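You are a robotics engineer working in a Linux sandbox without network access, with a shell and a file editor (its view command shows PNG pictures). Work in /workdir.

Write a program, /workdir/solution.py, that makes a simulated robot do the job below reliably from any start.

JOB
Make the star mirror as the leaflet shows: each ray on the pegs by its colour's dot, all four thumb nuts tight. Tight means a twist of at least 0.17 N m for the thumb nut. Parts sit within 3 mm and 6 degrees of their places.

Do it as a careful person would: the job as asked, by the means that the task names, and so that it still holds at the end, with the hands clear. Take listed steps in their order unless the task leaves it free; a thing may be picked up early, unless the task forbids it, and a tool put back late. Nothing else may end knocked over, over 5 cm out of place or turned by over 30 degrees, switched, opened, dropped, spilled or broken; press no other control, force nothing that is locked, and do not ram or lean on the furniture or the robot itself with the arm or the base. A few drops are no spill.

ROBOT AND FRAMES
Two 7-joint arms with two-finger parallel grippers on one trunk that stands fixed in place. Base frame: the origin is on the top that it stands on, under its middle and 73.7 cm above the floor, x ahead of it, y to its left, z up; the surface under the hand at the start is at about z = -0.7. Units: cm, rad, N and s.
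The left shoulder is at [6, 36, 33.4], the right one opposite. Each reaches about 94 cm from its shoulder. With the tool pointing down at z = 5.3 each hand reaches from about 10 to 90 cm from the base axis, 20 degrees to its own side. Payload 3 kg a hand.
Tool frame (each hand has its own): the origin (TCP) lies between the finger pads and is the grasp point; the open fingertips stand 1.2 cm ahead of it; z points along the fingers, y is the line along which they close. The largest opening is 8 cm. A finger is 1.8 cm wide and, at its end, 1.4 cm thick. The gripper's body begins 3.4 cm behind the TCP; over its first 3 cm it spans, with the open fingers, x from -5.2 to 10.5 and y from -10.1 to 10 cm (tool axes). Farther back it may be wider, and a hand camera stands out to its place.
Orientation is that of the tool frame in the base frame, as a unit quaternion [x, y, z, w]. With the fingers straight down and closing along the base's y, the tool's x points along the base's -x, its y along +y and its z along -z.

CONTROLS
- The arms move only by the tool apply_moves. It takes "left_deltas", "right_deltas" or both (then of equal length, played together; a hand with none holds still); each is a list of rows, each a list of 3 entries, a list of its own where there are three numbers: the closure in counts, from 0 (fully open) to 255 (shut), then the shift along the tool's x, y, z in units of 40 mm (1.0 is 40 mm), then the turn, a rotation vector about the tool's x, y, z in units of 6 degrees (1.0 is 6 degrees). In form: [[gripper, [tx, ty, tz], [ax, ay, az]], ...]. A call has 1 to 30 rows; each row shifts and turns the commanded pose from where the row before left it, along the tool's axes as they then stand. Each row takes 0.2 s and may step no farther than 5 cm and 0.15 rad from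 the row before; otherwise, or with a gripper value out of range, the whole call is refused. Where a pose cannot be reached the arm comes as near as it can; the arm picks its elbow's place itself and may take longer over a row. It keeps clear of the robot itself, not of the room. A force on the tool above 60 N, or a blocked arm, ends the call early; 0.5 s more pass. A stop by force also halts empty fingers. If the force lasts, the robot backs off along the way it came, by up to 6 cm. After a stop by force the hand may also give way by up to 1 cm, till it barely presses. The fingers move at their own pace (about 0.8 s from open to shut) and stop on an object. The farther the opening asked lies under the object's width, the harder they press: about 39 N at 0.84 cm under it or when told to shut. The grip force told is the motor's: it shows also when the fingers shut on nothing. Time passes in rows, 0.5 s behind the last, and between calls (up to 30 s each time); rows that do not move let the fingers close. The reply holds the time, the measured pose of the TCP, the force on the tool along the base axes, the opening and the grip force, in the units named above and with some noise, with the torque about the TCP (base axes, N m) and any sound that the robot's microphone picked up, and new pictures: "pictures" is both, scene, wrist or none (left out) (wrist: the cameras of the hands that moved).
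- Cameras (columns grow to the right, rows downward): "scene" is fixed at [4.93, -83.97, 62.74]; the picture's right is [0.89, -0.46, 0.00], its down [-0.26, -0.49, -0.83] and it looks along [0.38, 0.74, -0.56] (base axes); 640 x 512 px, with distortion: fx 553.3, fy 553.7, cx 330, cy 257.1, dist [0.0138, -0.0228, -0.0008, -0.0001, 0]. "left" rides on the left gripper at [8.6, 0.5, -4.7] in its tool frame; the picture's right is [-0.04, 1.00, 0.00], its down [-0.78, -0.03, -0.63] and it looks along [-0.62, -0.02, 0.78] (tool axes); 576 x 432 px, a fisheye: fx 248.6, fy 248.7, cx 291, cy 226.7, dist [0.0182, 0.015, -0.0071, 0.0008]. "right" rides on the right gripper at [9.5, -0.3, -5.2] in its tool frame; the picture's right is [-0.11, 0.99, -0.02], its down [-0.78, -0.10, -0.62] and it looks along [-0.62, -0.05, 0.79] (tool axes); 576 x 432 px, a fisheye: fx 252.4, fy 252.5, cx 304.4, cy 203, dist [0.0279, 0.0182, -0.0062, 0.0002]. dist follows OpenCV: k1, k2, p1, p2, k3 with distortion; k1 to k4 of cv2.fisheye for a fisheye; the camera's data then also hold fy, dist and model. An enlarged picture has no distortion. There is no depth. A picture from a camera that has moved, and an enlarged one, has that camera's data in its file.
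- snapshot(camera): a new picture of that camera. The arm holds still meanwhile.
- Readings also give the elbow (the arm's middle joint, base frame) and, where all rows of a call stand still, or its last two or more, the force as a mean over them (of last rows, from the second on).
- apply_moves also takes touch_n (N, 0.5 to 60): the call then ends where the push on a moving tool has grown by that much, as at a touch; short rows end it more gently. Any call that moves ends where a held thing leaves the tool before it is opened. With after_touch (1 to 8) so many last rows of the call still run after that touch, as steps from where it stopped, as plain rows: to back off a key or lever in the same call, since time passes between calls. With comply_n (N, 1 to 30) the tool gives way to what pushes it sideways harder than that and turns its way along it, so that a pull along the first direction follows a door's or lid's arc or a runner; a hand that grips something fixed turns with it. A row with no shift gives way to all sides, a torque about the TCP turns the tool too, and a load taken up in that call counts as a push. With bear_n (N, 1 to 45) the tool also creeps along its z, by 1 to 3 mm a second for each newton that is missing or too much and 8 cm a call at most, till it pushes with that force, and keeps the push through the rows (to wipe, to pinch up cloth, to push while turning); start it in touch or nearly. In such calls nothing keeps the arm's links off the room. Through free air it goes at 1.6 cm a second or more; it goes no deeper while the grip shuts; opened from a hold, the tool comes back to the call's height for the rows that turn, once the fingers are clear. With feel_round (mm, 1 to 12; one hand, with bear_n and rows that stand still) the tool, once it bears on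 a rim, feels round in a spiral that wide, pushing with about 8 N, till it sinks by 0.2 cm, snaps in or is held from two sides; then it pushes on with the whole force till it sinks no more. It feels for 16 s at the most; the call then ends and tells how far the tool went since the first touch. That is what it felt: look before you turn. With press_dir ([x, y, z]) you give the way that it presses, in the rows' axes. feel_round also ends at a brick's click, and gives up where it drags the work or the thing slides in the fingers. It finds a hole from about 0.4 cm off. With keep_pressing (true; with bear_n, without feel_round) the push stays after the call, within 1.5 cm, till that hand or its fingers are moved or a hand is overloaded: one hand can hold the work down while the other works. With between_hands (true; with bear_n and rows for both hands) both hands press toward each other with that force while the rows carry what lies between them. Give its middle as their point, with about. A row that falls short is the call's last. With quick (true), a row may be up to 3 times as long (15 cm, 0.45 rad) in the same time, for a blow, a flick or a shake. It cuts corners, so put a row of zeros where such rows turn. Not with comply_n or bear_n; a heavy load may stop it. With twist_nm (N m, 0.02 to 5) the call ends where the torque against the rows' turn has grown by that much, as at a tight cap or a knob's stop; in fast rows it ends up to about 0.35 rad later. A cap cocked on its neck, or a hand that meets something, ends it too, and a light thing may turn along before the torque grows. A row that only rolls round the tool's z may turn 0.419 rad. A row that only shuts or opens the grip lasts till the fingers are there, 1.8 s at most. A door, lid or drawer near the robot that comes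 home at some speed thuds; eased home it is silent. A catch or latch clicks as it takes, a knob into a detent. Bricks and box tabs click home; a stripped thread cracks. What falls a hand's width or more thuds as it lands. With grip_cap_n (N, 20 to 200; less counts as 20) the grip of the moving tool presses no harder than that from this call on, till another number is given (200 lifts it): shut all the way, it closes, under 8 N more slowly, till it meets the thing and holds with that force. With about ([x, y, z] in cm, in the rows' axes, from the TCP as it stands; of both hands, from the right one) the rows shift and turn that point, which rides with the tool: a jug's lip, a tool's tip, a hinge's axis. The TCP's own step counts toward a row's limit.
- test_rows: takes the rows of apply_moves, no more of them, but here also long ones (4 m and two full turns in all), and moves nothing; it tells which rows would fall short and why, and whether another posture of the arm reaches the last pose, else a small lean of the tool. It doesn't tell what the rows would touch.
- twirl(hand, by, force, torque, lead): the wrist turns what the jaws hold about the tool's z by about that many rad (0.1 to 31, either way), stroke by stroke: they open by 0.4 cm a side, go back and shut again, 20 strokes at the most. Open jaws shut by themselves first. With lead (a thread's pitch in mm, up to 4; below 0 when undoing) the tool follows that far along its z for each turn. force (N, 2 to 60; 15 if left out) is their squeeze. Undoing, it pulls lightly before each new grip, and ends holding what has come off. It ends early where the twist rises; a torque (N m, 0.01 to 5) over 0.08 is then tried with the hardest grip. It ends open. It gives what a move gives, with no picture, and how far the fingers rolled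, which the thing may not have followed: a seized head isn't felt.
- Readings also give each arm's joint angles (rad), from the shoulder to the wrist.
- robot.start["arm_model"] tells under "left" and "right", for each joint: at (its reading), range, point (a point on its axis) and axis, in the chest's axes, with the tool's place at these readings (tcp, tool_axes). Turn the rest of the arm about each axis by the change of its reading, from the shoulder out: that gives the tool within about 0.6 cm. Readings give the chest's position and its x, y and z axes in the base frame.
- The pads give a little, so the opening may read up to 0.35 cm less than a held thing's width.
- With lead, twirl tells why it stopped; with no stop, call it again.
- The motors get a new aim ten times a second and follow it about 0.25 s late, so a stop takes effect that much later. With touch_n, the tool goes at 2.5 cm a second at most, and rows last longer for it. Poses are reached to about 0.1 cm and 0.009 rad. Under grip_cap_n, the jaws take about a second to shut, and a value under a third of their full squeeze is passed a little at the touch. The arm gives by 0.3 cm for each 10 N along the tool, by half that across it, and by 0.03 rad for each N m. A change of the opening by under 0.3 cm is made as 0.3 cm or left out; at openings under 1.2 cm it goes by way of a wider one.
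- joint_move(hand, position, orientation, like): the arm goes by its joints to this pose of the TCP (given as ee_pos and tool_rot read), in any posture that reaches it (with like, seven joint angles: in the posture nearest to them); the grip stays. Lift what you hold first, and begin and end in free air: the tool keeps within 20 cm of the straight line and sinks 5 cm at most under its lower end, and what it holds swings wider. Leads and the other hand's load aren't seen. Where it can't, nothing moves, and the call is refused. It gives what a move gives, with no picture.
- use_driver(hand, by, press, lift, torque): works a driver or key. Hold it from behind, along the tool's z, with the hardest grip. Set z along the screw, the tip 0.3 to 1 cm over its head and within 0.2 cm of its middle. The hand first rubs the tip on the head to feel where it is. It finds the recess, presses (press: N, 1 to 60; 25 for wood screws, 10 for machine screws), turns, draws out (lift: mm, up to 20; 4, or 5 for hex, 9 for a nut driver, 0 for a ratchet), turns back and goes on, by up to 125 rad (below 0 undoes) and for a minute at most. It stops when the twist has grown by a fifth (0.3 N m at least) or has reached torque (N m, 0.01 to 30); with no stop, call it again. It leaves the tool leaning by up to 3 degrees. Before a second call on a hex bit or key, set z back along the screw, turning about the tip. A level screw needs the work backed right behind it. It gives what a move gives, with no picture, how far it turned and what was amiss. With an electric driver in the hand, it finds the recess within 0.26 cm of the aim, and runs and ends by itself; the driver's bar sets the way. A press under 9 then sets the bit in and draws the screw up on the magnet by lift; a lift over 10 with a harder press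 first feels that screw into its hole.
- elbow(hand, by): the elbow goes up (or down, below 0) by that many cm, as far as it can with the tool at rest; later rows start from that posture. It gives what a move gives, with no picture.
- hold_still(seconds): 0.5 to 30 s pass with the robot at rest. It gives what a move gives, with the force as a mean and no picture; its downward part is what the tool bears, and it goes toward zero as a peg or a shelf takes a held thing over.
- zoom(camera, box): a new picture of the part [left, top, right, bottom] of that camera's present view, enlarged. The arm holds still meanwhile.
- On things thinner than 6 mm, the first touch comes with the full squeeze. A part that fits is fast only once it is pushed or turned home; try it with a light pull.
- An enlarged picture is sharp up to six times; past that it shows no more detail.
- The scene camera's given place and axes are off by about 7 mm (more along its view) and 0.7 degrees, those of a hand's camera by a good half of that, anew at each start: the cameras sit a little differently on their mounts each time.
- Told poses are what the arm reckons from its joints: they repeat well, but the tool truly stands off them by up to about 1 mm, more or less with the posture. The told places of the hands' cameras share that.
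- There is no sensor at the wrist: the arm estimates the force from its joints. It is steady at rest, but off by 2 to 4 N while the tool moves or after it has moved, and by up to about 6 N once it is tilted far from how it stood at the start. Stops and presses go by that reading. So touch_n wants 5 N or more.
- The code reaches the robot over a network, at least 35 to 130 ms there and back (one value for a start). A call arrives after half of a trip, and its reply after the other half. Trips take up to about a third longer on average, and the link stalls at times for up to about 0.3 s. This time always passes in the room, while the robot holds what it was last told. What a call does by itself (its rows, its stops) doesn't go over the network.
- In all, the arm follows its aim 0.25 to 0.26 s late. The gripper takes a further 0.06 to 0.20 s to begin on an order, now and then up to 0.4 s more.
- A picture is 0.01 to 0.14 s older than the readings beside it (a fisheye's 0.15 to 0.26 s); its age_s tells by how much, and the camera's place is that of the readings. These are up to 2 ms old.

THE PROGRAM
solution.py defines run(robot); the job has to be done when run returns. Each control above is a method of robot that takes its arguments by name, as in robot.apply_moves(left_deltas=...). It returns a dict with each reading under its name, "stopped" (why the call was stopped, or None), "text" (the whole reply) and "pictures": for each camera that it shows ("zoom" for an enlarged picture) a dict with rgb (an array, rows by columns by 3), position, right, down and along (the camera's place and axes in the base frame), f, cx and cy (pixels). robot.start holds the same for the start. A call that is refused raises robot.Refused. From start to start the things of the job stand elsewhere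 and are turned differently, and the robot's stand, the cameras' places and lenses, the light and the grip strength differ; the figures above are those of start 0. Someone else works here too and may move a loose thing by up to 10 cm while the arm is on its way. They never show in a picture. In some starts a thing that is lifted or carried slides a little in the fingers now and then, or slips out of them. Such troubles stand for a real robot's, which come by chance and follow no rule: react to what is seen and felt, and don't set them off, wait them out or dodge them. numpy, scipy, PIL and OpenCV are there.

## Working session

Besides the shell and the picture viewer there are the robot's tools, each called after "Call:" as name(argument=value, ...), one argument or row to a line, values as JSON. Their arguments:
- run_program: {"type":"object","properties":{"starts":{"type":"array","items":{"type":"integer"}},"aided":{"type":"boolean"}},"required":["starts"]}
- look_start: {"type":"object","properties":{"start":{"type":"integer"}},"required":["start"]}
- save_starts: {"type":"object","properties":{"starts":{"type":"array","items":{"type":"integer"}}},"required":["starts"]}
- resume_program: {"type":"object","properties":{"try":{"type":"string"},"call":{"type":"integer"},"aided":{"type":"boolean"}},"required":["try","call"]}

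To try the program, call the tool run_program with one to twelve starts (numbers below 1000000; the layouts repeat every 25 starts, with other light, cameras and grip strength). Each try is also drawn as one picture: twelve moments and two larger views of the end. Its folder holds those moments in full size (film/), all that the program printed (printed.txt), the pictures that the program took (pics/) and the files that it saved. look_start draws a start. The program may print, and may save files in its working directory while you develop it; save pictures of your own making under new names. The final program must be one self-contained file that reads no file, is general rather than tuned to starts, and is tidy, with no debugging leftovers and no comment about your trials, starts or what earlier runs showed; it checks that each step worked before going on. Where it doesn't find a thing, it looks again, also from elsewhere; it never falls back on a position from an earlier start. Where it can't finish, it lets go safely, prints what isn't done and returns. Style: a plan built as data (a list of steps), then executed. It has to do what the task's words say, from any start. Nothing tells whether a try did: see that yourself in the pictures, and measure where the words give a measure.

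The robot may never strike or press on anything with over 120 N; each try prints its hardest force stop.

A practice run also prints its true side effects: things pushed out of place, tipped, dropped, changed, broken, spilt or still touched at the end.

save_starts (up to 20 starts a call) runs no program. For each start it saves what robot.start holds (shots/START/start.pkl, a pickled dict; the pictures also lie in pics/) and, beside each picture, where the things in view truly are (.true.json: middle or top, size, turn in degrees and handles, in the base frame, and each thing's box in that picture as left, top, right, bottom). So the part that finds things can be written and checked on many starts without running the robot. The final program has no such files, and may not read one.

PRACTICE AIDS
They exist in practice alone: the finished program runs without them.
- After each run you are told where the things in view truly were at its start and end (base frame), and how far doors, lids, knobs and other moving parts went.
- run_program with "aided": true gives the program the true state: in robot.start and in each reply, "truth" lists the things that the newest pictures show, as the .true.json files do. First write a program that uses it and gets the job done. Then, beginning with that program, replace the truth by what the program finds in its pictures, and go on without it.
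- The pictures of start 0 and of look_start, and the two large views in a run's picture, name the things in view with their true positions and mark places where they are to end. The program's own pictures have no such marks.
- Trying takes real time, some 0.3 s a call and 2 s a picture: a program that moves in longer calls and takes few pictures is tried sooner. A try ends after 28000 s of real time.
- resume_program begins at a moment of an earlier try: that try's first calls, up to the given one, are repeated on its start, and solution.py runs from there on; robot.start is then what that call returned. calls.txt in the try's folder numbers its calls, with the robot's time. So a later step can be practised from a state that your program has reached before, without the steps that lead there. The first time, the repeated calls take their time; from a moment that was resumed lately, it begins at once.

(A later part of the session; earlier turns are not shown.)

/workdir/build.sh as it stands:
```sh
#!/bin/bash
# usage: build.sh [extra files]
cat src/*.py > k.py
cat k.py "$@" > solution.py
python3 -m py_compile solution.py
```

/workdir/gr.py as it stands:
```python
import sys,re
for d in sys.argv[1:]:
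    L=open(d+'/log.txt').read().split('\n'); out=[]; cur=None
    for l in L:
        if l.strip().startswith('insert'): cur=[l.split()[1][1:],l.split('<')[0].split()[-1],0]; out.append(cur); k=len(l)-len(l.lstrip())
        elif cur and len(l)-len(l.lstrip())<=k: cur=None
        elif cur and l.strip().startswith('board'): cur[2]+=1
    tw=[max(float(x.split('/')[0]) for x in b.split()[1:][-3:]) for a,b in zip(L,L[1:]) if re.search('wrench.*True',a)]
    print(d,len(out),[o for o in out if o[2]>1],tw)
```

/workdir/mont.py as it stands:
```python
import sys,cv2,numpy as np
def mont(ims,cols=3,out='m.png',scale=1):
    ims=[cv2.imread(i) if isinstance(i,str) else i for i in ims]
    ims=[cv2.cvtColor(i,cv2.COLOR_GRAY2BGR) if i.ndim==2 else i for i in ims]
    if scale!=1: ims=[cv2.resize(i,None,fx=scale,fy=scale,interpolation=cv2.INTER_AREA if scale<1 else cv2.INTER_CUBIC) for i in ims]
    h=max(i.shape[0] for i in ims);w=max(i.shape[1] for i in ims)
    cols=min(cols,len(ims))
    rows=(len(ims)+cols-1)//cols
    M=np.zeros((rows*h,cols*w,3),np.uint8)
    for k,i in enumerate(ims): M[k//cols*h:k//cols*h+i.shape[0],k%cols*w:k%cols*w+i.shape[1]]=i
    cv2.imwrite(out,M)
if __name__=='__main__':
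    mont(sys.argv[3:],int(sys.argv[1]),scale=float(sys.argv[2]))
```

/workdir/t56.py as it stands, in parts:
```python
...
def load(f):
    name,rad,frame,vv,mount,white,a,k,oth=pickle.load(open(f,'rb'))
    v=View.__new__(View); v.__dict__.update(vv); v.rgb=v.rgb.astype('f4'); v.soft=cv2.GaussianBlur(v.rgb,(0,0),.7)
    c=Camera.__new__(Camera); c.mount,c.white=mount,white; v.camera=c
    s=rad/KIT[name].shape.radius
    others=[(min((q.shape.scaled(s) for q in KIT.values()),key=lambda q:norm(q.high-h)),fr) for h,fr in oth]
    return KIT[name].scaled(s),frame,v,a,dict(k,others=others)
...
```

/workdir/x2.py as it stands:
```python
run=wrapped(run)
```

```bash
cd /workdir && cat src/h_bench.py
```

```text
# ---------------------------------------------------------------- what lies where

FOUND = 0.55        # the least score of a thing that counts as seen


@dataclass(eq=False)
class Seat:
    """Where a part belongs, on the nominal backboard."""
    kind: str
    frame: np.ndarray
    folds: int = 1          # in how many ways the hand may be turned there
    floor: float = -0.1     # the fingertips go no lower than this
    proud: float = 0.0      # the part stands this much higher until it is screwed down


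@dataclass(eq=False)
class Part:
    kind: Kind
    frame: np.ndarray
    seat: Seat = None       # set once the part is seen to lie there

    @property
    def centre(self):
        return apply(self.frame, self.kind.shape.middle)

    @property
    def toppled(self):
        return bool(self.kind.tilts) and tilt_of(self.frame) > 65 * DEG

    @property
    def top(self):
        return apply(self.frame, self.kind.shape.points)[:, 2].max()


class Bench:
    """Finds the backboard and the parts with the hand cameras and keeps track of them."""

    def __init__(self, body):
        self.body = body
        self.cameras = {hand: Camera(body.now["pictures"][hand], body.tool(hand)) for hand in HANDS}
        self.nominal = make_kit()
        self.board, self.parts = None, []
        self.rescale(0.95)

    def rescale(self, scale):
        self.scale = scale
        self.kit = {name: kind.scaled(scale) for name, kind in self.nominal.items()}

    def on_board(self, frame):
        """Turns a pose on the nominal backboard into one in the base frame."""
        return self.board @ pose(frame[:3, 3] * self.scale, frame[:3, :3])

    def solids(self, but=None):
        return [(part.kind.shape, part.frame) for part in self.parts if part is not but]

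    def look(self, hand, centre=None, radius=0.0):
        """A picture by a hand's camera; with a centre, enlarged around that place."""
        body, camera = self.body, self.cameras[hand]
        body.rest(hand)
        if centre is not None:
            eye = inverse(body.tool(hand) @ camera.mount)
            seen = apply(eye, centre)
            pixels = camera.lens.pixels(seen + polar(radius, np.arange(8) * np.pi / 4))
            size = np.array(camera.lens.rgb.shape[1::-1])
            pad = np.maximum(0, 10 - np.ptp(pixels, axis=0) / 2)
            box = np.clip([pixels.min(0) - pad, pixels.max(0) + pad], 0, size - 1).astype(int)
            if seen[2] > 0.4 * norm(seen) and np.diff(box, axis=0).min() > 12:
                picture = body.call("zoom", camera=hand, box=box.ravel().tolist())["pictures"]["zoom"]
                return View(picture, camera, body.width(hand))
        return View(body.call("snapshot", camera=hand)["pictures"][hand], camera, body.width(hand))

    def sight(self, hand, kind, frame, within, yaw_range, **options):
        """Looks closely for a part near a pose. A tilt too slight to be measured counts as none."""
        middle = kind.shape.middle
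        view = self.look(hand, apply(frame, middle), 1.05 * kind.shape.radius + within)
        found = locate(kind, frame, view, within, yaw_range, **options)
        if tilt_of(found.frame) * kind.shape.radius < 0.11:
            found.frame = flat(apply(found.frame, middle), yaw_of(found.frame)) @ pose(-middle)
        return found

    def shades(self, view, image, points):
        """The mean of an image in small patches of the backboard, given by their nominal places."""
        patches = points[:, None] + polar(0.2, np.arange(6))
        return view.sample(image, view.project(apply(self.board, patches * self.scale))).mean(1)

    def find_board(self):
        kind = self.kit["backboard"]
        for shift in LOOKOUT_SHIFTS:
            self.body.park(shift)
            spots = []
            for hand in HANDS:
                found = spot(kind, self.look(hand), pose((40, 0, 1)), (35, 60), lambda p: p[..., 0] > 10)
                spots += [(abs(frame[1, 3] - self.body.tool(hand)[1, 3]), hand, frame) for _, frame in found[:1]]
            for _, hand, frame in sorted(spots, key=lambda s: s[0]):
                view = self.look(hand, frame[:3, 3], 14)
                sighting = locate(kind, frame, view, 2, np.pi, spread=LYING * (1, 1, 10, 1, 1, 1))
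                if sighting.score > FOUND:
                    self.board = sighting.frame
                    corners = np.arange(8) * np.pi / 4
                    brown = corners[self.shades(view, view.soft, polar(STRAP_DOT, corners)).sum(1).argmin()]
                    self.board = self.body.room = flat(frame[:3, 3], yaw_of(sighting.frame) + brown)
                    return
        raise Trouble("the backboard is nowhere in sight")

    def calibrate(self, hand):
        """Measures a camera's mount and colour cast, and the board's pose and scale, from several sides."""
        body, camera, kind = self.body, self.cameras[hand], self.kit["backboard"]
        side, views, seen = SIDE[hand], [], []
        for y, z, yaw in ((5, 19, 0), (5, 10, 0), (-4, 10, 0), (0, 9, -1.2), (0, 9, 1.2), (0, 8, 0)):
            place = self.board[:3, 3] + (0, side * y, z)
            place[0] += max(0, 33 - norm(place[:2] - body.arms[hand].shoulder[:2]))
            body.travel(hand, [pointing_down(place, side * yaw)])
            view = self.look(hand, self.board[:3, 3], 9.5)
            sighting = locate(kind, self.board, view, 2.5, 0.05, tilts=(0,))
            if sighting.score > FOUND:
                views.append(view)
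                seen.append(inverse(view.frame) @ sighting.frame)
        if len(views) < 5:
            raise Trouble(f"the {hand} camera does not see the backboard well")

        def costs(x):
            mount, board = camera.told_mount @ nudge(x[:6]), self.board @ flat(x[6:9], x[9])
            gaps = [gap(board, view.tool @ mount @ pose(frame[:3, 3] * (1 + x[10]), frame[:3, :3]))
                    for view, frame in zip(views, seen)]
            return np.r_[(gaps / np.repeat([0.02, 0.002], 3)).ravel(), x[:6] / np.repeat([0.5, 0.01], 3)]

        x = least_squares(costs, np.zeros(11), method="lm").x
        camera.mount, self.board = camera.told_mount @ nudge(x[:6]), self.board @ flat(x[6:9], x[9])
        self.rescale(self.scale * (1 + x[10]))
        white = np.median([self.shades(view, view.soft, polar(3.4, RAY_ANGLES)) for view in views], (0, 1))
        camera.white = (white / white.max()).astype(np.float32)
        self.feel_height(hand)

    def feel_height(self, hand):
        """Touches the board's middle with the fingertips, which ties the camera's heights to theirs."""
        body, centre = self.body, self.board[:3, 3]
        way = body.easiest(hand, [[pointing_down(centre + (TIP + z) * UP, yaw) for z in (6, 2)] for yaw in STUD_ANGLES])
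        body.open_to(hand, 0.6)
        body.travel(hand, way)
        body.slide(hand, way[1])
        if not body.slide(hand, shifted(way[1], -4 * UP), 0.2, TOUCH):
            raise Trouble("the fingers did not find the backboard")
        rise = (body.tool(hand)[2, 3] - TIP - centre[2]) * UP
        self.board = body.room = shifted(self.board, rise)
        self.cameras[hand].mount = shifted(self.cameras[hand].mount, -rise)
        body.slide(hand, way[0])

    def measure(self):
        """Finds the backboard and calibrates both cameras on it, the nearer one last."""
        body = self.body
        for hand in HANDS:
            body.rise(hand, 8)
            body.open_to(hand, 8)
        self.find_board()
        for hand in sorted(HANDS, key=lambda hand: hand == self.near_hand()):
            body.park()
            self.calibrate(hand)

    def near_hand(self):
        return HANDS[int(self.body.room[1, 3] < 0)]

    def refresh_board(self, hand):
        """Measures the board anew, which also takes up the arm's own error in this posture."""
        kind, view = self.kit["backboard"], self.look(hand)
        spread = np.array([0.1, 0.1, 0.05, 0.0002, 0.0002, 0.01])
        sighting = max((fit(kind, self.board, view, spread, (*wide, 0.3, 0.2, 0.1), self.solids())
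                        for wide in ((), (0.8, 0.5))), key=lambda s: s.score)
        if sighting.score > FOUND:
            before, self.board = self.board, flat(sighting.frame[:3, 3], yaw_of(sighting.frame))
            for part in self.parts:
                if part.seat:
                    part.frame = self.board @ inverse(before) @ part.frame

    def overlook(self):
        """Brings a camera to where it sees all of the backboard, and tells whose it is."""
        body, hand = self.body, self.near_hand()
        tool = pointing_down(body.room[:3, 3] + (3, 0, 16), 0, 20 * DEG)
        if norm(gap(tool, body.tool(hand))) > 0.5:
            body.park()
            body.open_to(hand, 8)
            body.travel(hand, [tool])
            self.refresh_board(hand)
        return hand

    def dot_colours(self):
        view = self.look(self.overlook(), self.board[:3, 3], 11)
        pink, teal = (self.shades(view, view.tint(colour), polar(RAY_DOT, RAY_ANGLES)) for colour in ("pink", "teal"))
        if (pink > teal).sum() != 4:
            raise Trouble("the colours of the dots are not clear")
        return ["pink" if more else "teal" for more in pink > teal]

    def revisit(self, hand, part, within, yaw_range):
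        """Looks at a part again and tells how far it has moved; forgets it if it is not there."""
        tilts, others = (0.3, *part.kind.tilts), self.solids(but=part)
        sighting = self.sight(hand, part.kind, part.frame, within, yaw_range, tilts=tilts, others=others)
        if sighting.score < FOUND:
            self.parts.remove(part)
            raise Trouble(f"the {part.kind.name} is not seen where it was expected")
        moved, part.frame = norm(sighting.frame[:3, 3] - part.frame[:3, 3]), sighting.frame
        return moved

    def offsets(self, part, seat):
        """How far a part is off a seat: sideways, by its turn (at its rim), and upward (at its highest)."""
        off, radius = inverse(self.on_board(seat.frame)) @ part.frame, part.kind.shape.radius
        return np.array([norm(off[:2, 3]), radius * abs(wrap(yaw_of(off), 2 * np.pi / part.kind.folds)),
                         off[2, 3] + radius * tilt_of(off)])

    def near(self, seat):
        return [part for part in self.parts if part.kind.name == seat.kind and self.offsets(part, seat)[0] < 1]

    def knows(self, kind, frame, view):
        """Whether what looks like a new part is a known one of its kind, or the eye of the strap."""
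        for part in self.parts:
            if part.kind is kind or part.kind.name == "hanger strap":
                points = apply(inverse(part.frame) @ frame, kind.shape.face())
                eyes = np.broadcast_to(apply(inverse(part.frame), view.frame[:3, 3]), points.shape)
                if (part.kind.shape.stops(eyes, points - eyes).mean() > 0.45
                        or norm(part.centre - apply(frame, kind.shape.middle)) < 1.5):
                    return True
        return False

    def lacking(self, kinds):
        return [kind for kind in kinds if sum(part.kind is kind for part in self.parts) < kind.count]

    def take_stock(self):
        """Finds all the parts, the nuts last, when the strap is known."""
        _, *large, nuts = self.kit.values()
        self.survey(large)
        self.survey([nuts])

    def survey(self, kinds):
        """Looks over the table, from several places if need be, for the parts not yet known."""
        places = [(0, -25, -0.8), (0, 25, -0.8), (0, 0, 0.4), (0, -45, -0.8), (0, 45, -0.8)]
        tiles = [*apply(self.board, places + [(-20, y, -1.5) for y in (-25, 25, -45, 45, 0)])]
        tiles += [np.array([8, y, self.board[2, 3] - 1.7]) for y in (-17, 17)]

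        def allowed(points):
            """Leaves out the wall, and the leaflet with its pictures of the parts."""
            x, y, _ = np.moveaxis(apply(inverse(self.board), points), -1, 0)
            return x < np.where(np.abs(y) < 27, 17, 24)

        for shift, crosswise, tile in itertools.product(LOOKOUT_SHIFTS, (False, True), tiles):
            if not self.lacking(kinds):
                return
            hand = HANDS[int((tile[1] < 0) != crosswise)]
            self.body.park(shift)
            self.body.open_to(hand, 8)
            view = self.look(hand, tile, 19)
            for kind in self.lacking(kinds):
                for score, frame in spot(kind, view, flat(tile, yaw_of(self.board)), 20, allowed):
                    if score > 0.26 and self.lacking([kind]) and not self.knows(kind, frame, view):
                        sighting = self.sight(hand, kind, frame, 1.2, 0.2 * kind.folds, tilts=(0.3, 0.6, *kind.tilts))
                        if sighting.score > FOUND and not self.knows(kind, sighting.frame, view):
                            self.parts.append(Part(kind, sighting.frame))
```

```bash
cd /workdir && ./build.sh dev.py x2.py && cmp k.py final_v4.py && echo same
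```

```text
same
```

Call:
run_program(
  starts=[517,519,512,505],
)

```text
start 517: the program ran to its end; ended at 1280 s after 1016 calls; force stops 0; side effects: none; picture: runs/054_start517/film.png
truly, at the start (base frame, cm): forked ray middle [26.7, 20.7, 1.7], turned -177.0 degrees; forked ray middle [47.5, -21.9, 1.7], turned 3.0 degrees; forked ray middle [40.4, 23.0, 1.7], turned -166.0 degrees; forked ray middle [33.3, -24.0, 1.7], turned -168.0 degrees; forked ray middle [27.4, 12.2, 1.7], turned 15.0 degrees; forked ray middle [41.6, 15.1, 1.7], turned -165.0 degrees; forked ray middle [48.2, -30.5, 1.7], turned 29.0 degrees; forked ray middle [33.9, -31.7, 1.7], turned -164.0 degrees; hanger strap middle [39.0, 32.1, 1.7], turned -81.0 degrees; round mirror middle [37.7, -46.1, 1.5], turned 40.0 degrees; clamp ring middle [49.6, -39.2, 1.8], turned 91.0 degrees; thumb nut middle [29.8, 29.3, 1.4], turned 143.0 degrees; thumb nut middle [25.8, 34.7, 1.4], turned 140.0 degrees; leaflet middle [65.1, -0.4, 13.7], turned -81.0 degrees; eight-sided backboard middle [37.2, -4.7, 2.2], turned -81.0 degrees; mirror kit board middle [37.2, -4.7, 0.8], turned -81.0 degrees
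truly, at the end (base frame, cm): forked ray middle [33.1, 2.3, 1.8], turned 119.0 degrees; forked ray middle [35.0, -12.6, 1.8], turned -106.0 degrees; forked ray middle [44.2, -0.7, 1.8], turned 29.0 degrees; forked ray middle [45.0, -6.8, 1.8], turned -16.0 degrees; forked ray middle [30.1, -8.8, 1.8], turned -151.0 degrees; forked ray middle [39.2, 3.1, 1.8], turned 74.0 degrees; forked ray middle [41.2, -11.7, 1.8], turned -60.0 degrees; forked ray middle [29.3, -2.6, 1.8], turned 163.0 degrees; hanger strap middle [45.6, -3.7, 1.8], turned -83.0 degrees; round mirror middle [37.1, -4.8, 2.4], turned -47.0 degrees; clamp ring middle [37.1, -4.7, 2.2], turned -173.0 degrees; thumb nut middle [41.3, -4.2, 3.1], turned -47.0 degrees; thumb nut middle [33.0, -5.3, 3.1], turned 118.0 degrees; thumb nut middle [36.6, -0.6, 3.1], turned 17.0 degrees; thumb nut middle [37.7, -8.9, 3.2], turned -92.0 degrees

start 519: the program ran to its end; ended at 1196 s after 960 calls; force stops 0; side effects: none; picture: runs/054_start519/film.png
truly, at the start (base frame, cm): forked ray middle [31.5, 22.5, 1.2], turned -5.0 degrees; forked ray middle [32.0, 30.1, 1.2], turned 5.0 degrees; forked ray middle [43.2, -22.9, 1.2], turned 172.0 degrees; forked ray middle [45.6, 29.5, 1.2], turned -17.0 degrees; forked ray middle [29.8, -14.0, 1.2], turned 3.0 degrees; forked ray middle [43.5, -15.0, 1.2], turned 171.0 degrees; forked ray middle [29.3, -22.8, 1.2], turned -10.0 degrees; forked ray middle [45.4, 21.1, 1.2], turned -178.0 degrees; hanger strap middle [46.8, 38.6, 1.2], turned 67.0 degrees; round mirror middle [22.3, -36.9, 1.0], turned 43.0 degrees; clamp ring middle [43.1, -31.9, 1.3], turned 98.0 degrees; thumb nut middle [22.0, 34.7, 0.1], turned -60.0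 degrees; thumb nut middle [30.7, 48.2, 0.1], turned -145.0 degrees; thumb nut middle [32.4, 38.3, 0.9], turned -6.0 degrees; thumb nut middle [33.2, 42.1, 0.9], turned -136.0 degrees; leaflet middle [64.9, -3.4, 12.3], turned -96.0 degrees
truly, at the end (base frame, cm): forked ray middle [45.2, 6.1, 1.3], turned 18.0 degrees; forked ray middle [34.0, -3.6, 1.3], turned -116.0 degrees; forked ray middle [35.0, 11.1, 1.3], turned 110.0 degrees; forked ray middle [41.1, 10.7, 1.3], turned 63.0 degrees; forked ray middle [30.0, 1.0, 1.3], turned -161.0 degrees; forked ray middle [44.8, -0.1, 1.3], turned -27.0 degrees; forked ray middle [40.1, -4.1, 1.3], turned -72.0 degrees; forked ray middle [30.3, 7.0, 1.3], turned 154.0 degrees; hanger strap middle [46.0, 2.9, 1.3], turned -94.0 degrees; round mirror middle [37.6, 3.5, 1.9], turned -64.0 degrees; clamp ring middle [37.6, 3.6, 1.8], turned 176.0 degrees; thumb nut middle [37.9, 7.6, 2.6], turned -122.0 degrees; thumb nut middle [41.7, 3.2, 2.7], turned -76.0 degrees; thumb nut middle [37.3, -0.6, 2.7], turned -89.0 degrees; thumb nut middle [33.5, 3.8, 2.7], turned 15.0 degrees

start 512: the program ran to its end; ended at 1181 s after 963 calls; force stops 0; side effects: none; picture: runs/054_start512/film.png
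truly, at the start (base frame, cm): forked ray middle [32.4, 21.6, 0.8], turned 163.0 degrees; forked ray middle [48.1, 28.9, 0.8], turned 175.0 degrees; forked ray middle [28.7, -15.9, 0.8], turned 6.0 degrees; forked ray middle [43.9, -17.1, 0.8], turned -6.0 degrees; forked ray middle [42.5, -25.6, 0.8], turned 173.0 degrees; forked ray middle [33.1, 30.0, 0.8], turned 7.0 degrees; forked ray middle [46.9, 20.8, 0.8], turned 1.0 degrees; forked ray middle [28.4, -23.9, 0.8], turned -9.0 degrees; hanger strap middle [47.9, 38.6, 0.8], turned -86.0 degrees; round mirror middle [28.2, -32.0, 0.7], turned 103.0 degrees; clamp ring middle [42.0, -35.4, 0.9], turned -65.0 degrees; thumb nut middle [26.9, 38.8, 0.5], turned 122.0 degrees; thumb nut middle [24.7, 48.9, -0.4], turned 138.0 degrees; thumb nut middle [34.0, 37.7, 0.5], turned -12.0 degrees; thumb nut middle [34.4, 44.3, 0.5], turned -162.0 degrees; leaflet middle [64.8, 0.2, 11.6], turned -97.0 degrees
truly, at the end (base frame, cm): forked ray middle [35.4, 10.3, 0.9], turned 105.0 degrees; forked ray middle [30.4, 6.4, 0.9], turned 152.0 degrees; forked ray middle [29.7, 0.1, 0.9], turned -165.0 degrees; forked ray middle [45.0, -1.6, 0.9], turned -31.0 degrees; forked ray middle [40.0, -5.6, 0.9], turned -75.0 degrees; forked ray middle [41.7, 9.6, 0.9], turned 60.0 degrees; forked ray middle [45.6, 4.7, 0.9], turned 15.0 degrees; forked ray middle [33.7, -4.8, 0.9], turned -120.0 degrees; hanger strap middle [46.3, 1.4, 0.9], turned -96.0 degrees; round mirror middle [37.6, 2.4, 1.5], turned -3.0 degrees; clamp ring middle [37.7, 2.4, 1.4], turned -96.0 degrees; thumb nut middle [38.2, 6.6, 2.3], turned 87.0 degrees; thumb nut middle [41.9, 1.9, 2.3], turned 141.0 degrees; thumb nut middle [37.2, -1.9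, 2.3], turned -134.0 degrees; thumb nut middle [33.4, 2.9, 2.3], turned 13.0 degrees

start 505: the program ran to its end; ended at 1279 s after 1017 calls; force stops 0; side effects: none; picture: runs/054_start505/film.png
truly, at the start (base frame, cm): forked ray middle [42.3, -14.5, 1.0], turned 1.0 degrees; forked ray middle [27.0, 21.8, 1.0], turned 179.0 degrees; forked ray middle [40.5, 30.4, 1.0], turned 178.0 degrees; forked ray middle [27.0, 29.4, 1.0], turned 172.0 degrees; forked ray middle [28.2, -23.4, 1.0], turned 3.0 degrees; forked ray middle [28.7, -14.9, 1.0], turned 2.0 degrees; forked ray middle [40.5, 22.1, 1.0], turned 6.0 degrees; forked ray middle [42.7, -22.3, 1.0], turned -176.0 degrees; hanger strap middle [39.8, 39.2, 1.0], turned -81.0 degrees; round mirror middle [28.5, -35.0, 0.8], turned -3.0 degrees; clamp ring middle [43.5, -31.4, 1.1], turned -61.0 degrees; thumb nut middle [22.2, 43.4, 0.7], turned 148.0 degrees; thumb nut middle [27.7, 34.0, 0.7], turned 176.0 degrees; thumb nut middle [32.7, 48.6, -0.2], turned 150.0 degrees; leaflet middle [62.9, 7.1, 12.5], turned -89.0 degrees; eight-sided backboard middle [34.7, 3.3, 1.5], turned -88.0 degrees
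truly, at the end (base frame, cm): forked ray middle [27.4, 0.2, 1.1], turned -158.0 degrees; forked ray middle [37.6, 10.9, 1.1], turned 69.0 degrees; forked ray middle [31.4, 10.7, 1.1], turned 114.0 degrees; forked ray middle [27.2, 6.3, 1.1], turned 159.0 degrees; forked ray middle [37.9, -4.0, 1.1], turned -68.0 degrees; forked ray middle [31.8, -4.1, 1.1], turned -112.0 degrees; forked ray middle [42.0, 6.6, 1.1], turned 24.0 degrees; forked ray middle [42.2, 0.4, 1.1], turned -22.0 degrees; hanger strap middle [43.1, 3.5, 1.1], turned -89.0 degrees; round mirror middle [34.7, 3.4, 1.6], turned -119.0 degrees; clamp ring middle [34.7, 3.4, 1.5], turned 2.0 degrees; thumb nut middle [30.6, 3.3, 2.4], turned 26.0 degrees; thumb nut middle [38.8, 3.4, 2.4], turned 154.0 degrees; thumb nut middle [34.6, 7.5, 2.4], turned -91.0 degrees; thumb nut middle [34.8, -0.8, 2.4], turned -180.0 degrees
```

```bash
cd /workdir && ./build.sh && cmp solution.py final_v4.py && echo restored; python3 gr.py runs/054*; grep -n -B14 -A8 "passed its limit" runs/054_start517/log.txt | cut -c1-230 | head -80
```

```text
restored
runs/054_start505 15 [['left', 'nut', 2]] [0.64, 0.61, 0.59, 0.71]
runs/054_start512 15 [['left', 'nut', 4]] [0.68, 0.55, 0.4, 0.41]
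runs/054_start517 15 [['left', 'nut', 2]] [0.68, 0.57, 0.58, 0.64]
runs/054_start519 15 [] [0.52, 0.55, 0.62, 0.44]
```

```bash
cd /workdir && cmp solution.py final_v4.py && echo tidy; cat runs/053_start517/pics/007_left.json; echo; python3 - <<'E'
import json,glob,os
for d in ('runs/053_start517',):
    T={int(l.split()[0]):l.split()[1] for l in open(d+'/calls.txt') if l[0].isdigit()}
    out=[]
    for f in sorted(glob.glob(d+'/pics/*.json'),key=lambda f:int(os.path.basename(f).split('_')[0])):
        n=int(os.path.basename(f).split('_')[0]); j=json.load(open(f))
        p=j.get('position')
        if n<560 and p: out.append('%d:%s(%.0f %.0f %.0f)'%(n,os.path.basename(f).split('_')[1][0],*p))
    print(' '.join(out))
E
grep -n "^fit\|^ *pick\|^recover\|^tighten" runs/054_start517/log.txt | cut -c1-150
```

```text
tidy
{"position": [20.32, 33.37, 50.49], "right": [-0.0592, 0.9948, -0.0834], "down": [0.9756, 0.0753, 0.2061], "along": [0.2113, -0.0692, -0.975], "f": 264.8, "cx": 292.2, "cy": 220.9, "fy": 264.9, "dist": [0.0188, 0.0133, -0.0063, 0.0009], "model": "fisheye", "age_s": 0.222}
0:l(53 8 31) 0:s(4 -109 90) 0:r(38 -37 38) 7:l(20 33 50) 8:r(21 -35 50) 9:z(21 -35 50) 14:z(28 -1 25) 18:z(28 -1 16) 21:z(28 -10 16) 25:z(33 3 15) 28:z(34 -14 15) 32:z(28 -6 14) 44:z(29 -10 25) 48:z(29 -10 16) 51:z(29 -1 16) 55:z(35 -13 15) 59:z(34 3 15) 62:z(29 -5 14) 76:r(34 -5 25) 77:z(34 -5 25) 82:z(21 -35 50) 83:z(21 -35 50) 84:z(21 -35 50) 85:z(21 -35 50) 86:z(21 -35 50) 87:z(21 -35 50) 88:z(21 -35 50) 89:z(21 -35 50) 91:z(21 -35 50) 92:z(21 -35 50) 95:z(20 33 50) 96:z(20 33 50) 97:z(20 33 50) 99:z(20 33 50) 100:z(20 33 50) 101:z(20 33 50) 102:z(21 -35 50) 103:z(21 -35 50) 104:z(21 -35 50) 106:z(20 33 50) 107:z(20 33 50) 108:z(20 33 50) 109:z(20 33 50) 110:z(21 -35 50) 111:z(21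 -35 50) 112:z(21 -35 50) 114:z(20 33 50) 115:z(21 -35 50) 116:z(20 33 50) 117:z(20 33 50) 118:z(20 33 50) 123:z(33 20 13) 126:z(33 20 9) 134:z(33 20 13) 138:l(51 4 13) 141:z(51 4 10) 148:l(51 4 14) 149:z(51 4 14) 159:z(36 22 13) 162:z(36 22 9) 170:z(36 22 13) 173:r(38 -5 13) 176:z(38 -5 9) 183:r(38 -5 14) 184:z(38 -5 14) 191:z(18 9 13) 197:z(18 9 9) 204:z(18 9 13) 207:l(38 -3 13) 211:z(38 -3 10) 217:l(38 -3 14) 218:z(38 -3 14) 225:z(40 -35 13) 228:z(40 -36 9) 235:z(40 -36 13) 238:r(36 -4 13) 241:z(36 -4 9) 248:r(36 -4 14) 249:z(36 -4 14) 254:z(34 13 13) 259:z(34 12 9) 265:z(34 12 13) 268:l(41 11 13) 272:z(40 11 10) 278:l(40 11 14) 279:z(40 11 14) 285:z(29 -34 13) 288:z(29 -34 8) 301:r(34 -5 25) 302:z(34 -5 25) 303:z(34 -5 25) 304:z(34 -5 25) 305:z(34 -5 25) 306:z(34 -5 25) 313:z(43 -29 13) 317:z(43 -29 8) 323:z(43 -29 13) 330:r(38 -4 13) 333:z(38 -4 9) 340:r(38 -4 14) 341:z(38 -4 14) 346:z(38 -23 13) 351:z(38 -23 9) 357:z(38 -23 13) 360:r(37 -4 13) 363:z(37 -4 9) 370:r(37 -4 14) 371:z(37 -4 14) 377:z(43 -21 13) 381:z(43 -21 9) 387:z(43 -21 13) 390:l(36 -5 13) 393:z(36 -5 10) 401:l(36 -5 14) 402:z(36 -5 14) 408:z(30 30 13) 411:z(30 30 9) 417:z(30 30 13) 421:l(37 -5 13) 424:z(37 -5 10) 431:l(37 -5 14) 432:z(37 -5 14) 438:z(31 -43 14) 446:z(31 -43 10) 452:z(32 -43 14) 455:r(34 -11 15) 458:z(33 -11 11) 465:r(33 -11 15) 466:z(33 -11 15) 472:r(34 -5 25) 473:z(34 -5 25) 474:z(34 -5 25) 475:z(34 -5 25) 476:z(34 -5 25) 477:z(34 -5 25) 478:z(34 -5 25) 479:z(34 -5 25) 480:z(34 -5 25) 481:z(34 -5 25) 482:z(34 -5 25) 488:z(40 -37 13) 491:z(40 -37 9) 499:z(41 -37 13) 502:r(36 -14 14) 505:z(36 -14 11) 511:r(36 -14 14) 512:z(36 -14 14) 520:z(11 10 12) 523:z(11 9 8) 530:z(11 9 12) 535:r(34 -8 15) 538:z(34 -8 12) 545:r(34 -8 14) 546:z(34 -8 14) 552:l(36 3 15) 555:z(36 3 11)
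49:fit  pink ray at 22.5 @92 #102
52: pick  {left pink ray<41.56 23.18 1.43 y-166.1 t0.0> <0.24 0.00 0.96 y-0.0 t0.0>} @92 #102
65:fit  pink ray at 112.5 @140 #128
68: pick  {right pink ray<27.87 20.77 1.42 y-176.7 t0.0> <0.24 0.00 0.96 y180.0 t0.0>} @146 #131
81:fit  pink ray at 202.5 @177 #159
84: pick  {left pink ray<26.39 11.93 1.49 y15.0 t0.0> <0.24 0.00 0.96 y180.0 t0.0>} @180 #160
96:fit  pink ray at 292.5 @211 #187
99: pick  {right pink ray<47.26 -30.96 1.34 y28.6 t0.0> <0.24 0.00 0.96 y180.0 t0.0>} @216 #189
111:fit  teal ray at 67.5 @244 #215
114: pick  {left teal ray<42.81 15.29 1.40 y-165.4 t0.0> <0.24 0.00 0.96 y-0.0 t0.0>} @247 #216
126:fit  teal ray at 157.5 @280 #248
129: pick  {right teal ray<34.97 -31.36 1.52 y-164.4 t0.0> <-1.76 0.00 1.01 y-0.0 t0.0>} @283 #249
142:fit  teal ray at 247.5 @312 #276
145: pick  {right teal ray<46.44 -21.81 1.39 y2.9 t0.0> <0.24 0.00 0.96 y180.0 t0.0>} @315 #277
158:fit  teal ray at 337.5 @347 #303
161: pick  {left teal ray<34.40 -23.68 1.45 y-167.6 t0.0> <0.24 0.00 0.96 y180.0 t0.0>} @352 #304
173:fit  hanger strap at 0 @387 #335
176: pick  {left hanger strap<39.19 32.07 1.20 y8.8 t2.5> <-0.48 0.00 1.01 y180.0 t0.0>} @391 #337
188:fit  mirror @419 #363
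191: pick  {right mirror<37.66 -46.00 0.71 y8.8 t0.0> <0.00 0.00 1.72 y-50.0 t0.0>} @425 #366
204:fit  pink ray at 22.5 @457 #393
210:fit  pink ray at 112.5 @466 #400
215:fit  pink ray at 202.5 @466 #401
220:fit  pink ray at 292.5 @466 #402
225:fit  teal ray at 67.5 @466 #403
230:fit  teal ray at 157.5 @466 #404
235:fit  teal ray at 247.5 @466 #405
240:fit  teal ray at 337.5 @466 #406
245:fit  hanger strap at 0 @466 #407
250:fit  mirror @466 #408
255:fit  clamp ring @466 #409
258: pick  {right clamp ring<49.60 -39.06 1.49 y0.7 t0.0> <-2.69 -2.69 1.25 y135.0 t0.0>} @472 #411
270:fit  thumb nut at 0 @500 #437
273: pick  {right thumb nut<4.31 14.54 -0.00 y33.6 t0.0> <0.00 0.00 1.72 y-75.0 t0.0>} @504 #438
286:tighten  thumb nut at 0 @538 #467
314:fit  thumb nut at 180 @682 #568
317: pick  {left thumb nut<4.74 23.08 0.03 y27.3 t0.0> <-0.09 -0.35 1.98 y75.0 t51.0>} @688 #570
333:tighten  thumb nut at 180 @732 #606
360:fit  thumb nut at 90 @880 #710
363: pick  {left thumb nut<29.86 29.25 0.87 y23.1 t0.0> <0.00 0.00 1.72 y-15.0 t0.0>} @884 #711
378:tighten  thumb nut at 90 @922 #741
408:fit  thumb nut at 270 @1078 #857
411: pick  {left thumb nut<25.84 34.68 0.99 y-10.1 t0.0> <0.00 0.00 2.01 y-165.0 t30.0>} @1082 #858
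424:tighten  thumb nut at 270 @1113 #885
```

```bash
cd /workdir && sed -n 280,325p runs/053_start517/calls.txt | tr '\n' ';'; echo; sed -n 126,142p runs/054_start517/log.txt | cut -c1-220; P=runs/053_start517/pics; python3 mont.py 3 0.7 $P/285_zoom.png $P/288_zoom.png $P/301_right.png $P/313_zoom.png $P/317_zoom.png $P/323_zoom.png
```

```text
280 320.5 s zoom;281 321.3 s apply_moves;282 323.7 s apply_moves;283 324.7 s apply_moves;284 326.4 s apply_moves;285 327.2 s apply_moves;286 327.3 s zoom;287 329.2 s joint_move;288 330.8 s joint_move;289 333.3 s joint_move;290 334.0 s apply_moves;291 334.1 s snapshot;292 335.4 s apply_moves;293 336.1 s apply_moves;294 336.2 s zoom;295 337.1 s apply_moves;296 340.9 s apply_moves;297 342.1 s apply_moves;298 343.6 s apply_moves;299 344.4 s apply_moves;300 344.5 s snapshot;301 344.6 s zoom;302 348.5 s joint_move;303 349.9 s apply_moves;304 352.8 s joint_move;305 353.6 s apply_moves;306 353.6 s zoom;307 354.9 s apply_moves;308 355.7 s apply_moves;309 356.5 s apply_moves;310 356.6 s zoom;311 357.4 s apply_moves;312 359.8 s apply_moves;313 360.8 s apply_moves;314 362.6 s apply_moves;315 363.3 s apply_moves;316 363.4 s zoom;317 369.2 s joint_move;318 369.9 s apply_moves;319 370.0 s snapshot;320 371.3 s apply_moves;321 372.1 s apply_moves;322 372.1 s zoom;323 374.2 s apply_moves;324 377.9 s apply_moves;325 379.2 s apply_moves;
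fit  teal ray at 157.5 @280 #248
 survey  [teal ray] @280 #248
 choose  teal ray<34.97 -31.36 1.52 y-164.4 t0.0> teal ray at 157.5 -> {right teal ray<34.97 -31.36 1.52 y-164.4 t0.0> <-1.76 0.00 1.01 y-0.0 t0.0>}
 pick  {right teal ray<34.97 -31.36 1.52 y-164.4 t0.0> <-1.76 0.00 1.01 y-0.0 t0.0>} @283 #249
  locate #253 teal ray <34.97 -31.36 1.52 y-164.4 t0.0> -> S0.90<34.96 -31.45 1.50 y-164.5 t0.1> d [ 0.04  0.08 -0.01 -0.01 -0.1  -0.07] 0.1s
  locate #257 teal ray <34.96 -31.45 1.50 y-164.5 t0.0> -> S0.89<34.99 -31.47 1.51 y-164.5 t0.1> d [-0.02  0.03  0.01  0.03 -0.08  0.  ] 0.1s
    #259 apply_moves stopped in row 8 (right hand): the force on the tool changed by as much as was asked; the commanded   <36.74 -31.05 2.75 y-164.5 t0.2>
  closed 1.17 62.40 [ 0.  -0.7  1.3] <36.75 -31.04 2.75 y-164.5 t0.2> [ 0.2   0.01  0.16 -0.22]
 insert  {right teal ray<34.99 -31.47 1.51 y-164.5 t0.0> <-1.76 0.00 1.01 y-0.0 t0.0>} teal ray at 157.5 @298 #261
  locate #263 teal ray <34.98 -31.48 7.75 y-164.6 t0.2> -> S0.88<34.94 -31.44 7.52 y-164.4 t0.1> d [ 0.02 -0.05 -0.23 -0.28 -0.07  0.17] 0.1s
  board #266 0.89 [-0.03 -0.02 -0.05 -0.03] 
  locate #269 teal ray <30.41 -3.00 3.92 y165.7 t0.2> -> S0.90<30.42 -3.05 3.95 y165.9 t0.3> d [-0.03  0.05  0.03  0.08 -0.12  0.17] 0.1s
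 board #275 0.86 [-0.05  0.04 -0.01 -0.02] 
  locate #276 teal ray <30.42 -3.01 1.62 y165.6 t0.0> -> S0.90<30.40 -2.96 1.58 y165.5 t0.4> d [ 0.04 -0.04 -0.04 -0.39 -0.17 -0.11] 0.1s
  offsets [ 0.03  0.01 -0.03]
 confirm  right teal ray<30.42 -3.01 1.62 y165.6 t0.0> teal ray at 157.5 -> True
fit  teal ray at 247.5 @312 #276
```

View /workdir/m.png

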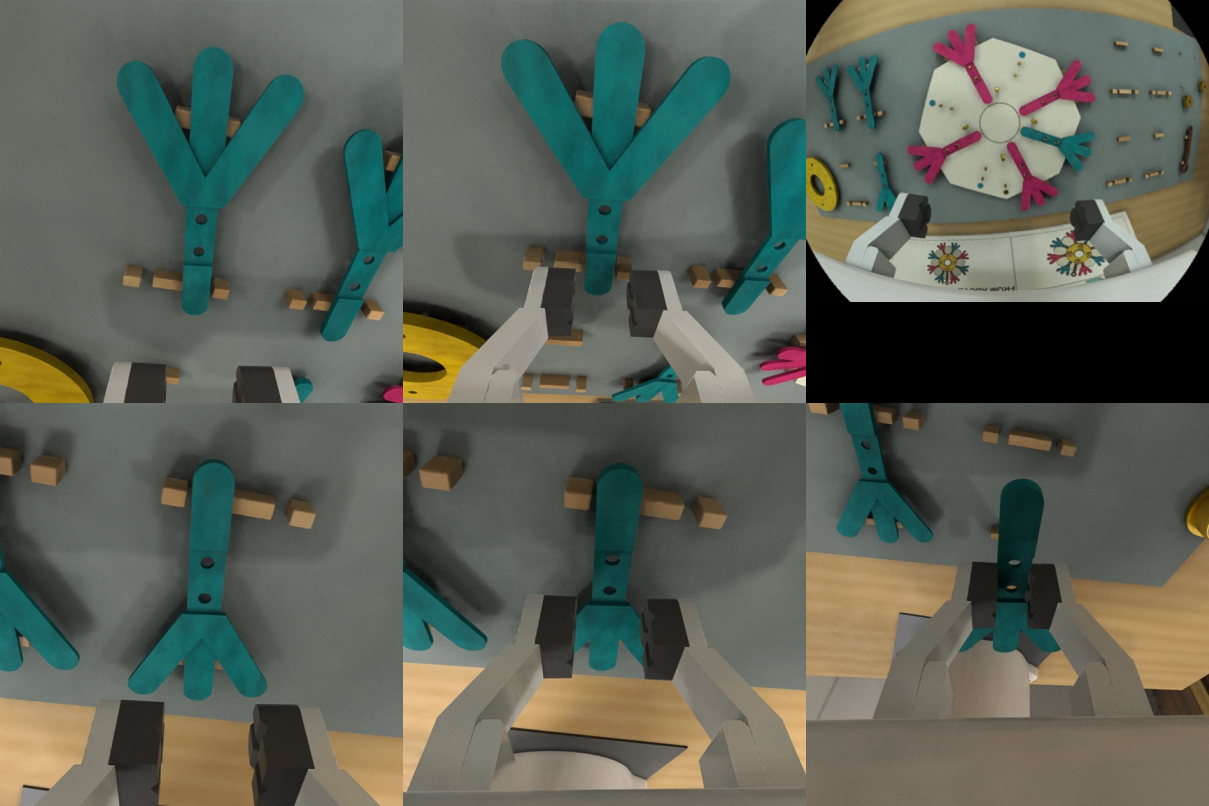

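```bash
cd /workdir; cmp solution.py final_v4.py && echo tidy; grep -H "passed its limit" runs/*/log.txt runs/*/printed.txt | grep -v '!!' | cut -c1-220; echo; python3 - <<'E'
L=[l.split() for l in open('runs/053_start517/calls.txt') if l[0].isdigit()]
for i in range(150,330):
    if L[i][3]=='snapshot' and all(x[3]=='zoom' for x in L[i+1:i+6]):
        print(' ; '.join(' '.join(x) for x in L[i-20:i+1]))
E
echo; python3 - <<'E'
import glob,re,collections
C=collections.Counter(); T=collections.Counter()
for f in sorted(glob.glob('runs/0[3-5]*/log.txt')):
    cur=None
    for l in open(f):
        s=l.strip()
        if s.startswith('pick '):
            m=re.search(r'\{\w+ ([a-z ]+)<.*?> <(\S+)',s); k=m[1].split()[-1]
            cur=(k,round(float(m[2])) if k in('ray','strap') else 0); C[cur]+=1
        elif s.startswith(('closed','insert','recover')): cur=None
        elif cur and 'as was asked' in s: T[cur]+=1
for k in sorted(C): print(k,C[k],T[k])
E
```

```text
tidy
runs/053_start517/printed.txt:Trouble: stopped in row 8 (right hand): the force on the tool passed its limit at 66 N (the readings are from after the stop); the commanded pose is now the measured one

245 279.4 s zoom ; 246 282.3 s joint_move ; 247 283.9 s apply_moves ; 248 286.9 s joint_move ; 249 287.6 s apply_moves ; 250 287.7 s zoom ; 251 289.0 s apply_moves ; 252 289.8 s apply_moves ; 253 289.9 s zoom ; 254 290.8 s apply_moves ; 255 291.5 s apply_moves ; 256 292.3 s apply_moves ; 257 293.1 s apply_moves ; 258 295.4 s apply_moves ; 259 296.9 s apply_moves ; 260 299.9 s joint_move ; 261 301.3 s apply_moves ; 262 302.8 s joint_move ; 263 304.6 s joint_move ; 264 305.4 s apply_moves ; 265 305.4 s snapshot

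('mirror', 0) 72 2
('nut', 0) 237 26
('ray', -2) 31 29
('ray', 0) 418 22
('ray', 5) 10 6
('ring', 0) 61 18
('strap', 0) 56 4
```

```bash
cd /workdir && python3 - <<'E'
import json,glob,os,cv2,numpy as np
from mont import mont
ims=[]
for s in (518,510,520,502,503,505,512,514,517,519,522,524):
    F=sorted(glob.glob('runs/053_start%d/pics/*.png'%s),key=lambda f:int(os.path.basename(f).split('_')[0]))
    snaps=[i for i,f in enumerate(F) if ('left' in f or 'right' in f) and '/000_' not in f and 21<json.load(open(f[:-3]+'json'))['position'][2]<29]
    for i in (snaps[0],snaps[-1]):
        im=cv2.imread(F[i])[25:325,130:430].copy()
        cv2.putText(im,'%d %s'%(s,os.path.basename(F[i])[:-4]),(3,16),0,.5,(0,0,255),2); ims.append(im)
mont(ims,6,'dots_vs_end.png')
# true end places from the reply: rays (x,y,turn), strap, mirror, ring, nuts
D={518:([(27.9,8.7,-159),(38.9,19.1,66),(38.4,3.9,-71),(32.2,4.1,-114),(43.3,14.5,20),(43.0,8.2,-24),(32.7,19.3,110),(28.1,15.0,156)],(44.1,11.3,-92),(35.5,11.6),(35.6,11.6),[(35.7,15.8),(39.8,11.4),(31.3,11.7),(35.4,7.3)]),
510:([(36.5,16.9,-63),(35.3,31.8,72),(25.6,20.6,-154),(30.3,16.4,-109),(29.2,31.4,117),(25.1,26.6,162),(40.0,27.8,26),(40.6,21.6,-19)],(41.3,24.8,-86),(32.9,24.1),(32.8,24.2),[(33.1,20.0),(28.7,23.9),(32.5,28.3),(37.0,24.5)]),
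520:([(45.0,-4.4,19),(40.7,.4,64),(39.9,-15.2,-71),(44.7,-10.9,-26),(34.2,.7,110),(33.4,-15.0,-115),(29.1,-10.1,-159),(29.3,-3.6,155)],(45.9,-7.7,-93),(37.0,-7.4),(37.0,-7.3),[(32.7,-7.1),(37.2,-2.9),(36.8,-11.7),(41.4,-7.5)]),
502:([(43.7,.1,16),(43.2,-6.1,-28),(33.3,5.5,107),(28.5,1.5,152),(27.8,-4.8,-164),(39.6,5.0,62),(38.3,-10.2,-73),(32.0,-9.7,-117)],(44.5,-3.1,-95),(35.9,-2.3),(35.8,-2.3),[(35.4,-6.6),(40.0,-2.7),(36.1,1.9),(31.5,-1.9)]),
503:([(44.8,21.3,19),(29.4,22.2,154),(39.7,10.7,-71),(44.4,14.9,-28),(34.2,26.4,109),(40.5,26.1,65),(29.0,15.8,-161),(33.3,11.0,-116)],(45.7,18.0,-93),(37.0,18.5),(36.9,18.6),[(32.6,18.8),(37.2,22.8),(36.7,14.2),(41.2,18.3)]),
505:([(27.4,.1,-156),(37.6,10.8,69),(31.5,10.7,113),(27.3,6.2,158),(38.0,-4.0,-66),(42.2,.4,-22),(42.1,6.5,23),(31.8,-4.1,-111)],(43.1,3.5,-89),(34.7,3.3),(34.7,3.4),[(38.9,3.4),(34.6,7.5),(30.6,3.3),(34.8,-.8)]),
512:([(35.5,10.5,102),(30.5,6.4,152),(29.7,.1,-164),(44.9,-1.5,-29),(40.0,-5.6,-74),(41.7,9.7,61),(45.7,4.8,16),(33.7,-4.9,-119)],(46.3,1.5,-96),(37.7,2.5),(37.7,2.5),[(38.2,6.7),(42.0,2.0),(37.2,-1.8),(33.5,3.0)]),
514:([(43.3,7.4,13),(39.4,12.7,58),(26.6,3.6,-167),(42.2,1.0,-32),(36.9,-2.7,-76),(27.7,10.0,148),(33.0,13.8,103),(30.5,-1.7,-122)],(43.7,4.1,-99),(35.0,5.5),(34.9,5.5),[(34.3,1.2),(39.3,4.8),(35.7,9.8),(30.7,6.2)]),
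517:([(33.1,2.3,119),(35.0,-12.5,-105),(44.1,-.7,30),(44.9,-6.8,-16),(30.0,-8.7,-151),(39.2,3.1,74),(41.2,-11.7,-62),(29.3,-2.6,164)],(45.6,-3.6,-83),(37.0,-4.7),(37.1,-4.7),[(41.3,-4.2),(33.0,-5.3),(36.6,-.6),(37.7,-8.9)]),
519:([(45.2,6.1,18),(34.0,-3.7,-116),(30.0,1.0,-162),(41.1,10.6,63),(35.0,11.1,109),(44.8,0,-26),(40.2,-4.1,-71),(30.4,7.1,153)],(46.0,3.0,-94),(37.5,3.5),(37.6,3.6),[(37.9,7.6),(41.7,3.2),(37.3,-.6),(33.5,3.8)]),
522:([(26.9,-14.1,-163),(38.2,-4.2,63),(37.2,-19.2,-71),(41.9,-15.2,-27),(42.4,-8.9,18),(31.0,-18.8,-115),(32.0,-3.8,109),(27.3,-7.9,153)],(43.1,-12.2,-95),(34.7,-11.5),(34.7,-11.5),[(38.8,-11.8),(34.9,-7.3),(34.3,-15.7),(30.4,-11.2)]),
524:([(32.0,11.3,-169),(47.1,8.8,-32),(42.0,5.1,-76),(33.0,17.5,148),(48.1,15.1,12),(44.4,20.2,59),(38.2,21.2,102),(35.8,6.1,-121)],(48.7,11.8,-100),(40.0,13.3),(40.1,13.2),[(35.9,13.8),(44.3,12.5),(39.4,8.9),(40.8,17.4)])}
for s,(R,S,M,G,N) in D.items():
    z=lambda p:np.array(p)[...,0]+1j*np.array(p)[...,1]
    c=z(N).mean(); yaw=np.angle(((z(N)-c)**4).sum())/4
    r=(z(R)-c)*np.exp(-1j*yaw); a=(np.floor(np.angle(r)/(np.pi/4))+.5)*np.pi/4
    d=abs(r-np.median(abs(r))*np.exp(1j*a)); t=(np.array(R)[:,2]-np.degrees(a+yaw)+180)%360-180
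    print(s,'rays %.1f mm %.1f deg, seats %d | strap %.1f deg | mirror %.1f ring %.1f mm'%(10*d.max(),abs(t).max(),len(set(a)),S[2]+90-np.degrees(yaw),10*abs(z(M)-c),10*abs(z(G)-c)))
E
cmp solution.py runs/053_start517/solution.py && echo "solution.py is the tested file"; grep -n "open(\|pickle\|imwrite\|truth" solution.py
```

```text
518 rays 1.2 mm 1.5 deg, seats 8 | strap 0.0 deg | mirror 0.7 ring 0.7 mm
510 rays 1.3 mm 0.6 deg, seats 8 | strap -0.1 deg | mirror 1.1 ring 0.4 mm
520 rays 1.1 mm 1.1 deg, seats 8 | strap -0.4 deg | mirror 1.0 ring 0.2 mm
502 rays 1.2 mm 1.5 deg, seats 8 | strap 0.0 deg | mirror 1.5 ring 0.6 mm
503 rays 0.9 mm 2.2 deg, seats 8 | strap 0.3 deg | mirror 0.8 ring 0.8 mm
505 rays 0.9 mm 0.5 deg, seats 8 | strap -0.0 deg | mirror 0.6 ring 0.6 mm
512 rays 1.4 mm 3.8 deg, seats 8 | strap 0.7 deg | mirror 0.4 ring 0.4 mm
514 rays 1.3 mm 0.7 deg, seats 8 | strap 0.2 deg | mirror 0.0 ring 1.0 mm
517 rays 1.8 mm 2.0 deg, seats 8 | strap -0.5 deg | mirror 1.6 ring 0.7 mm
519 rays 1.3 mm 0.7 deg, seats 8 | strap 0.2 deg | mirror 1.0 ring 1.0 mm
522 rays 0.8 mm 1.6 deg, seats 8 | strap -0.9 deg | mirror 1.0 ring 1.0 mm
524 rays 0.9 mm 2.4 deg, seats 8 | strap -0.9 deg | mirror 1.8 ring 0.5 mm
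solution.py is the tested file
```

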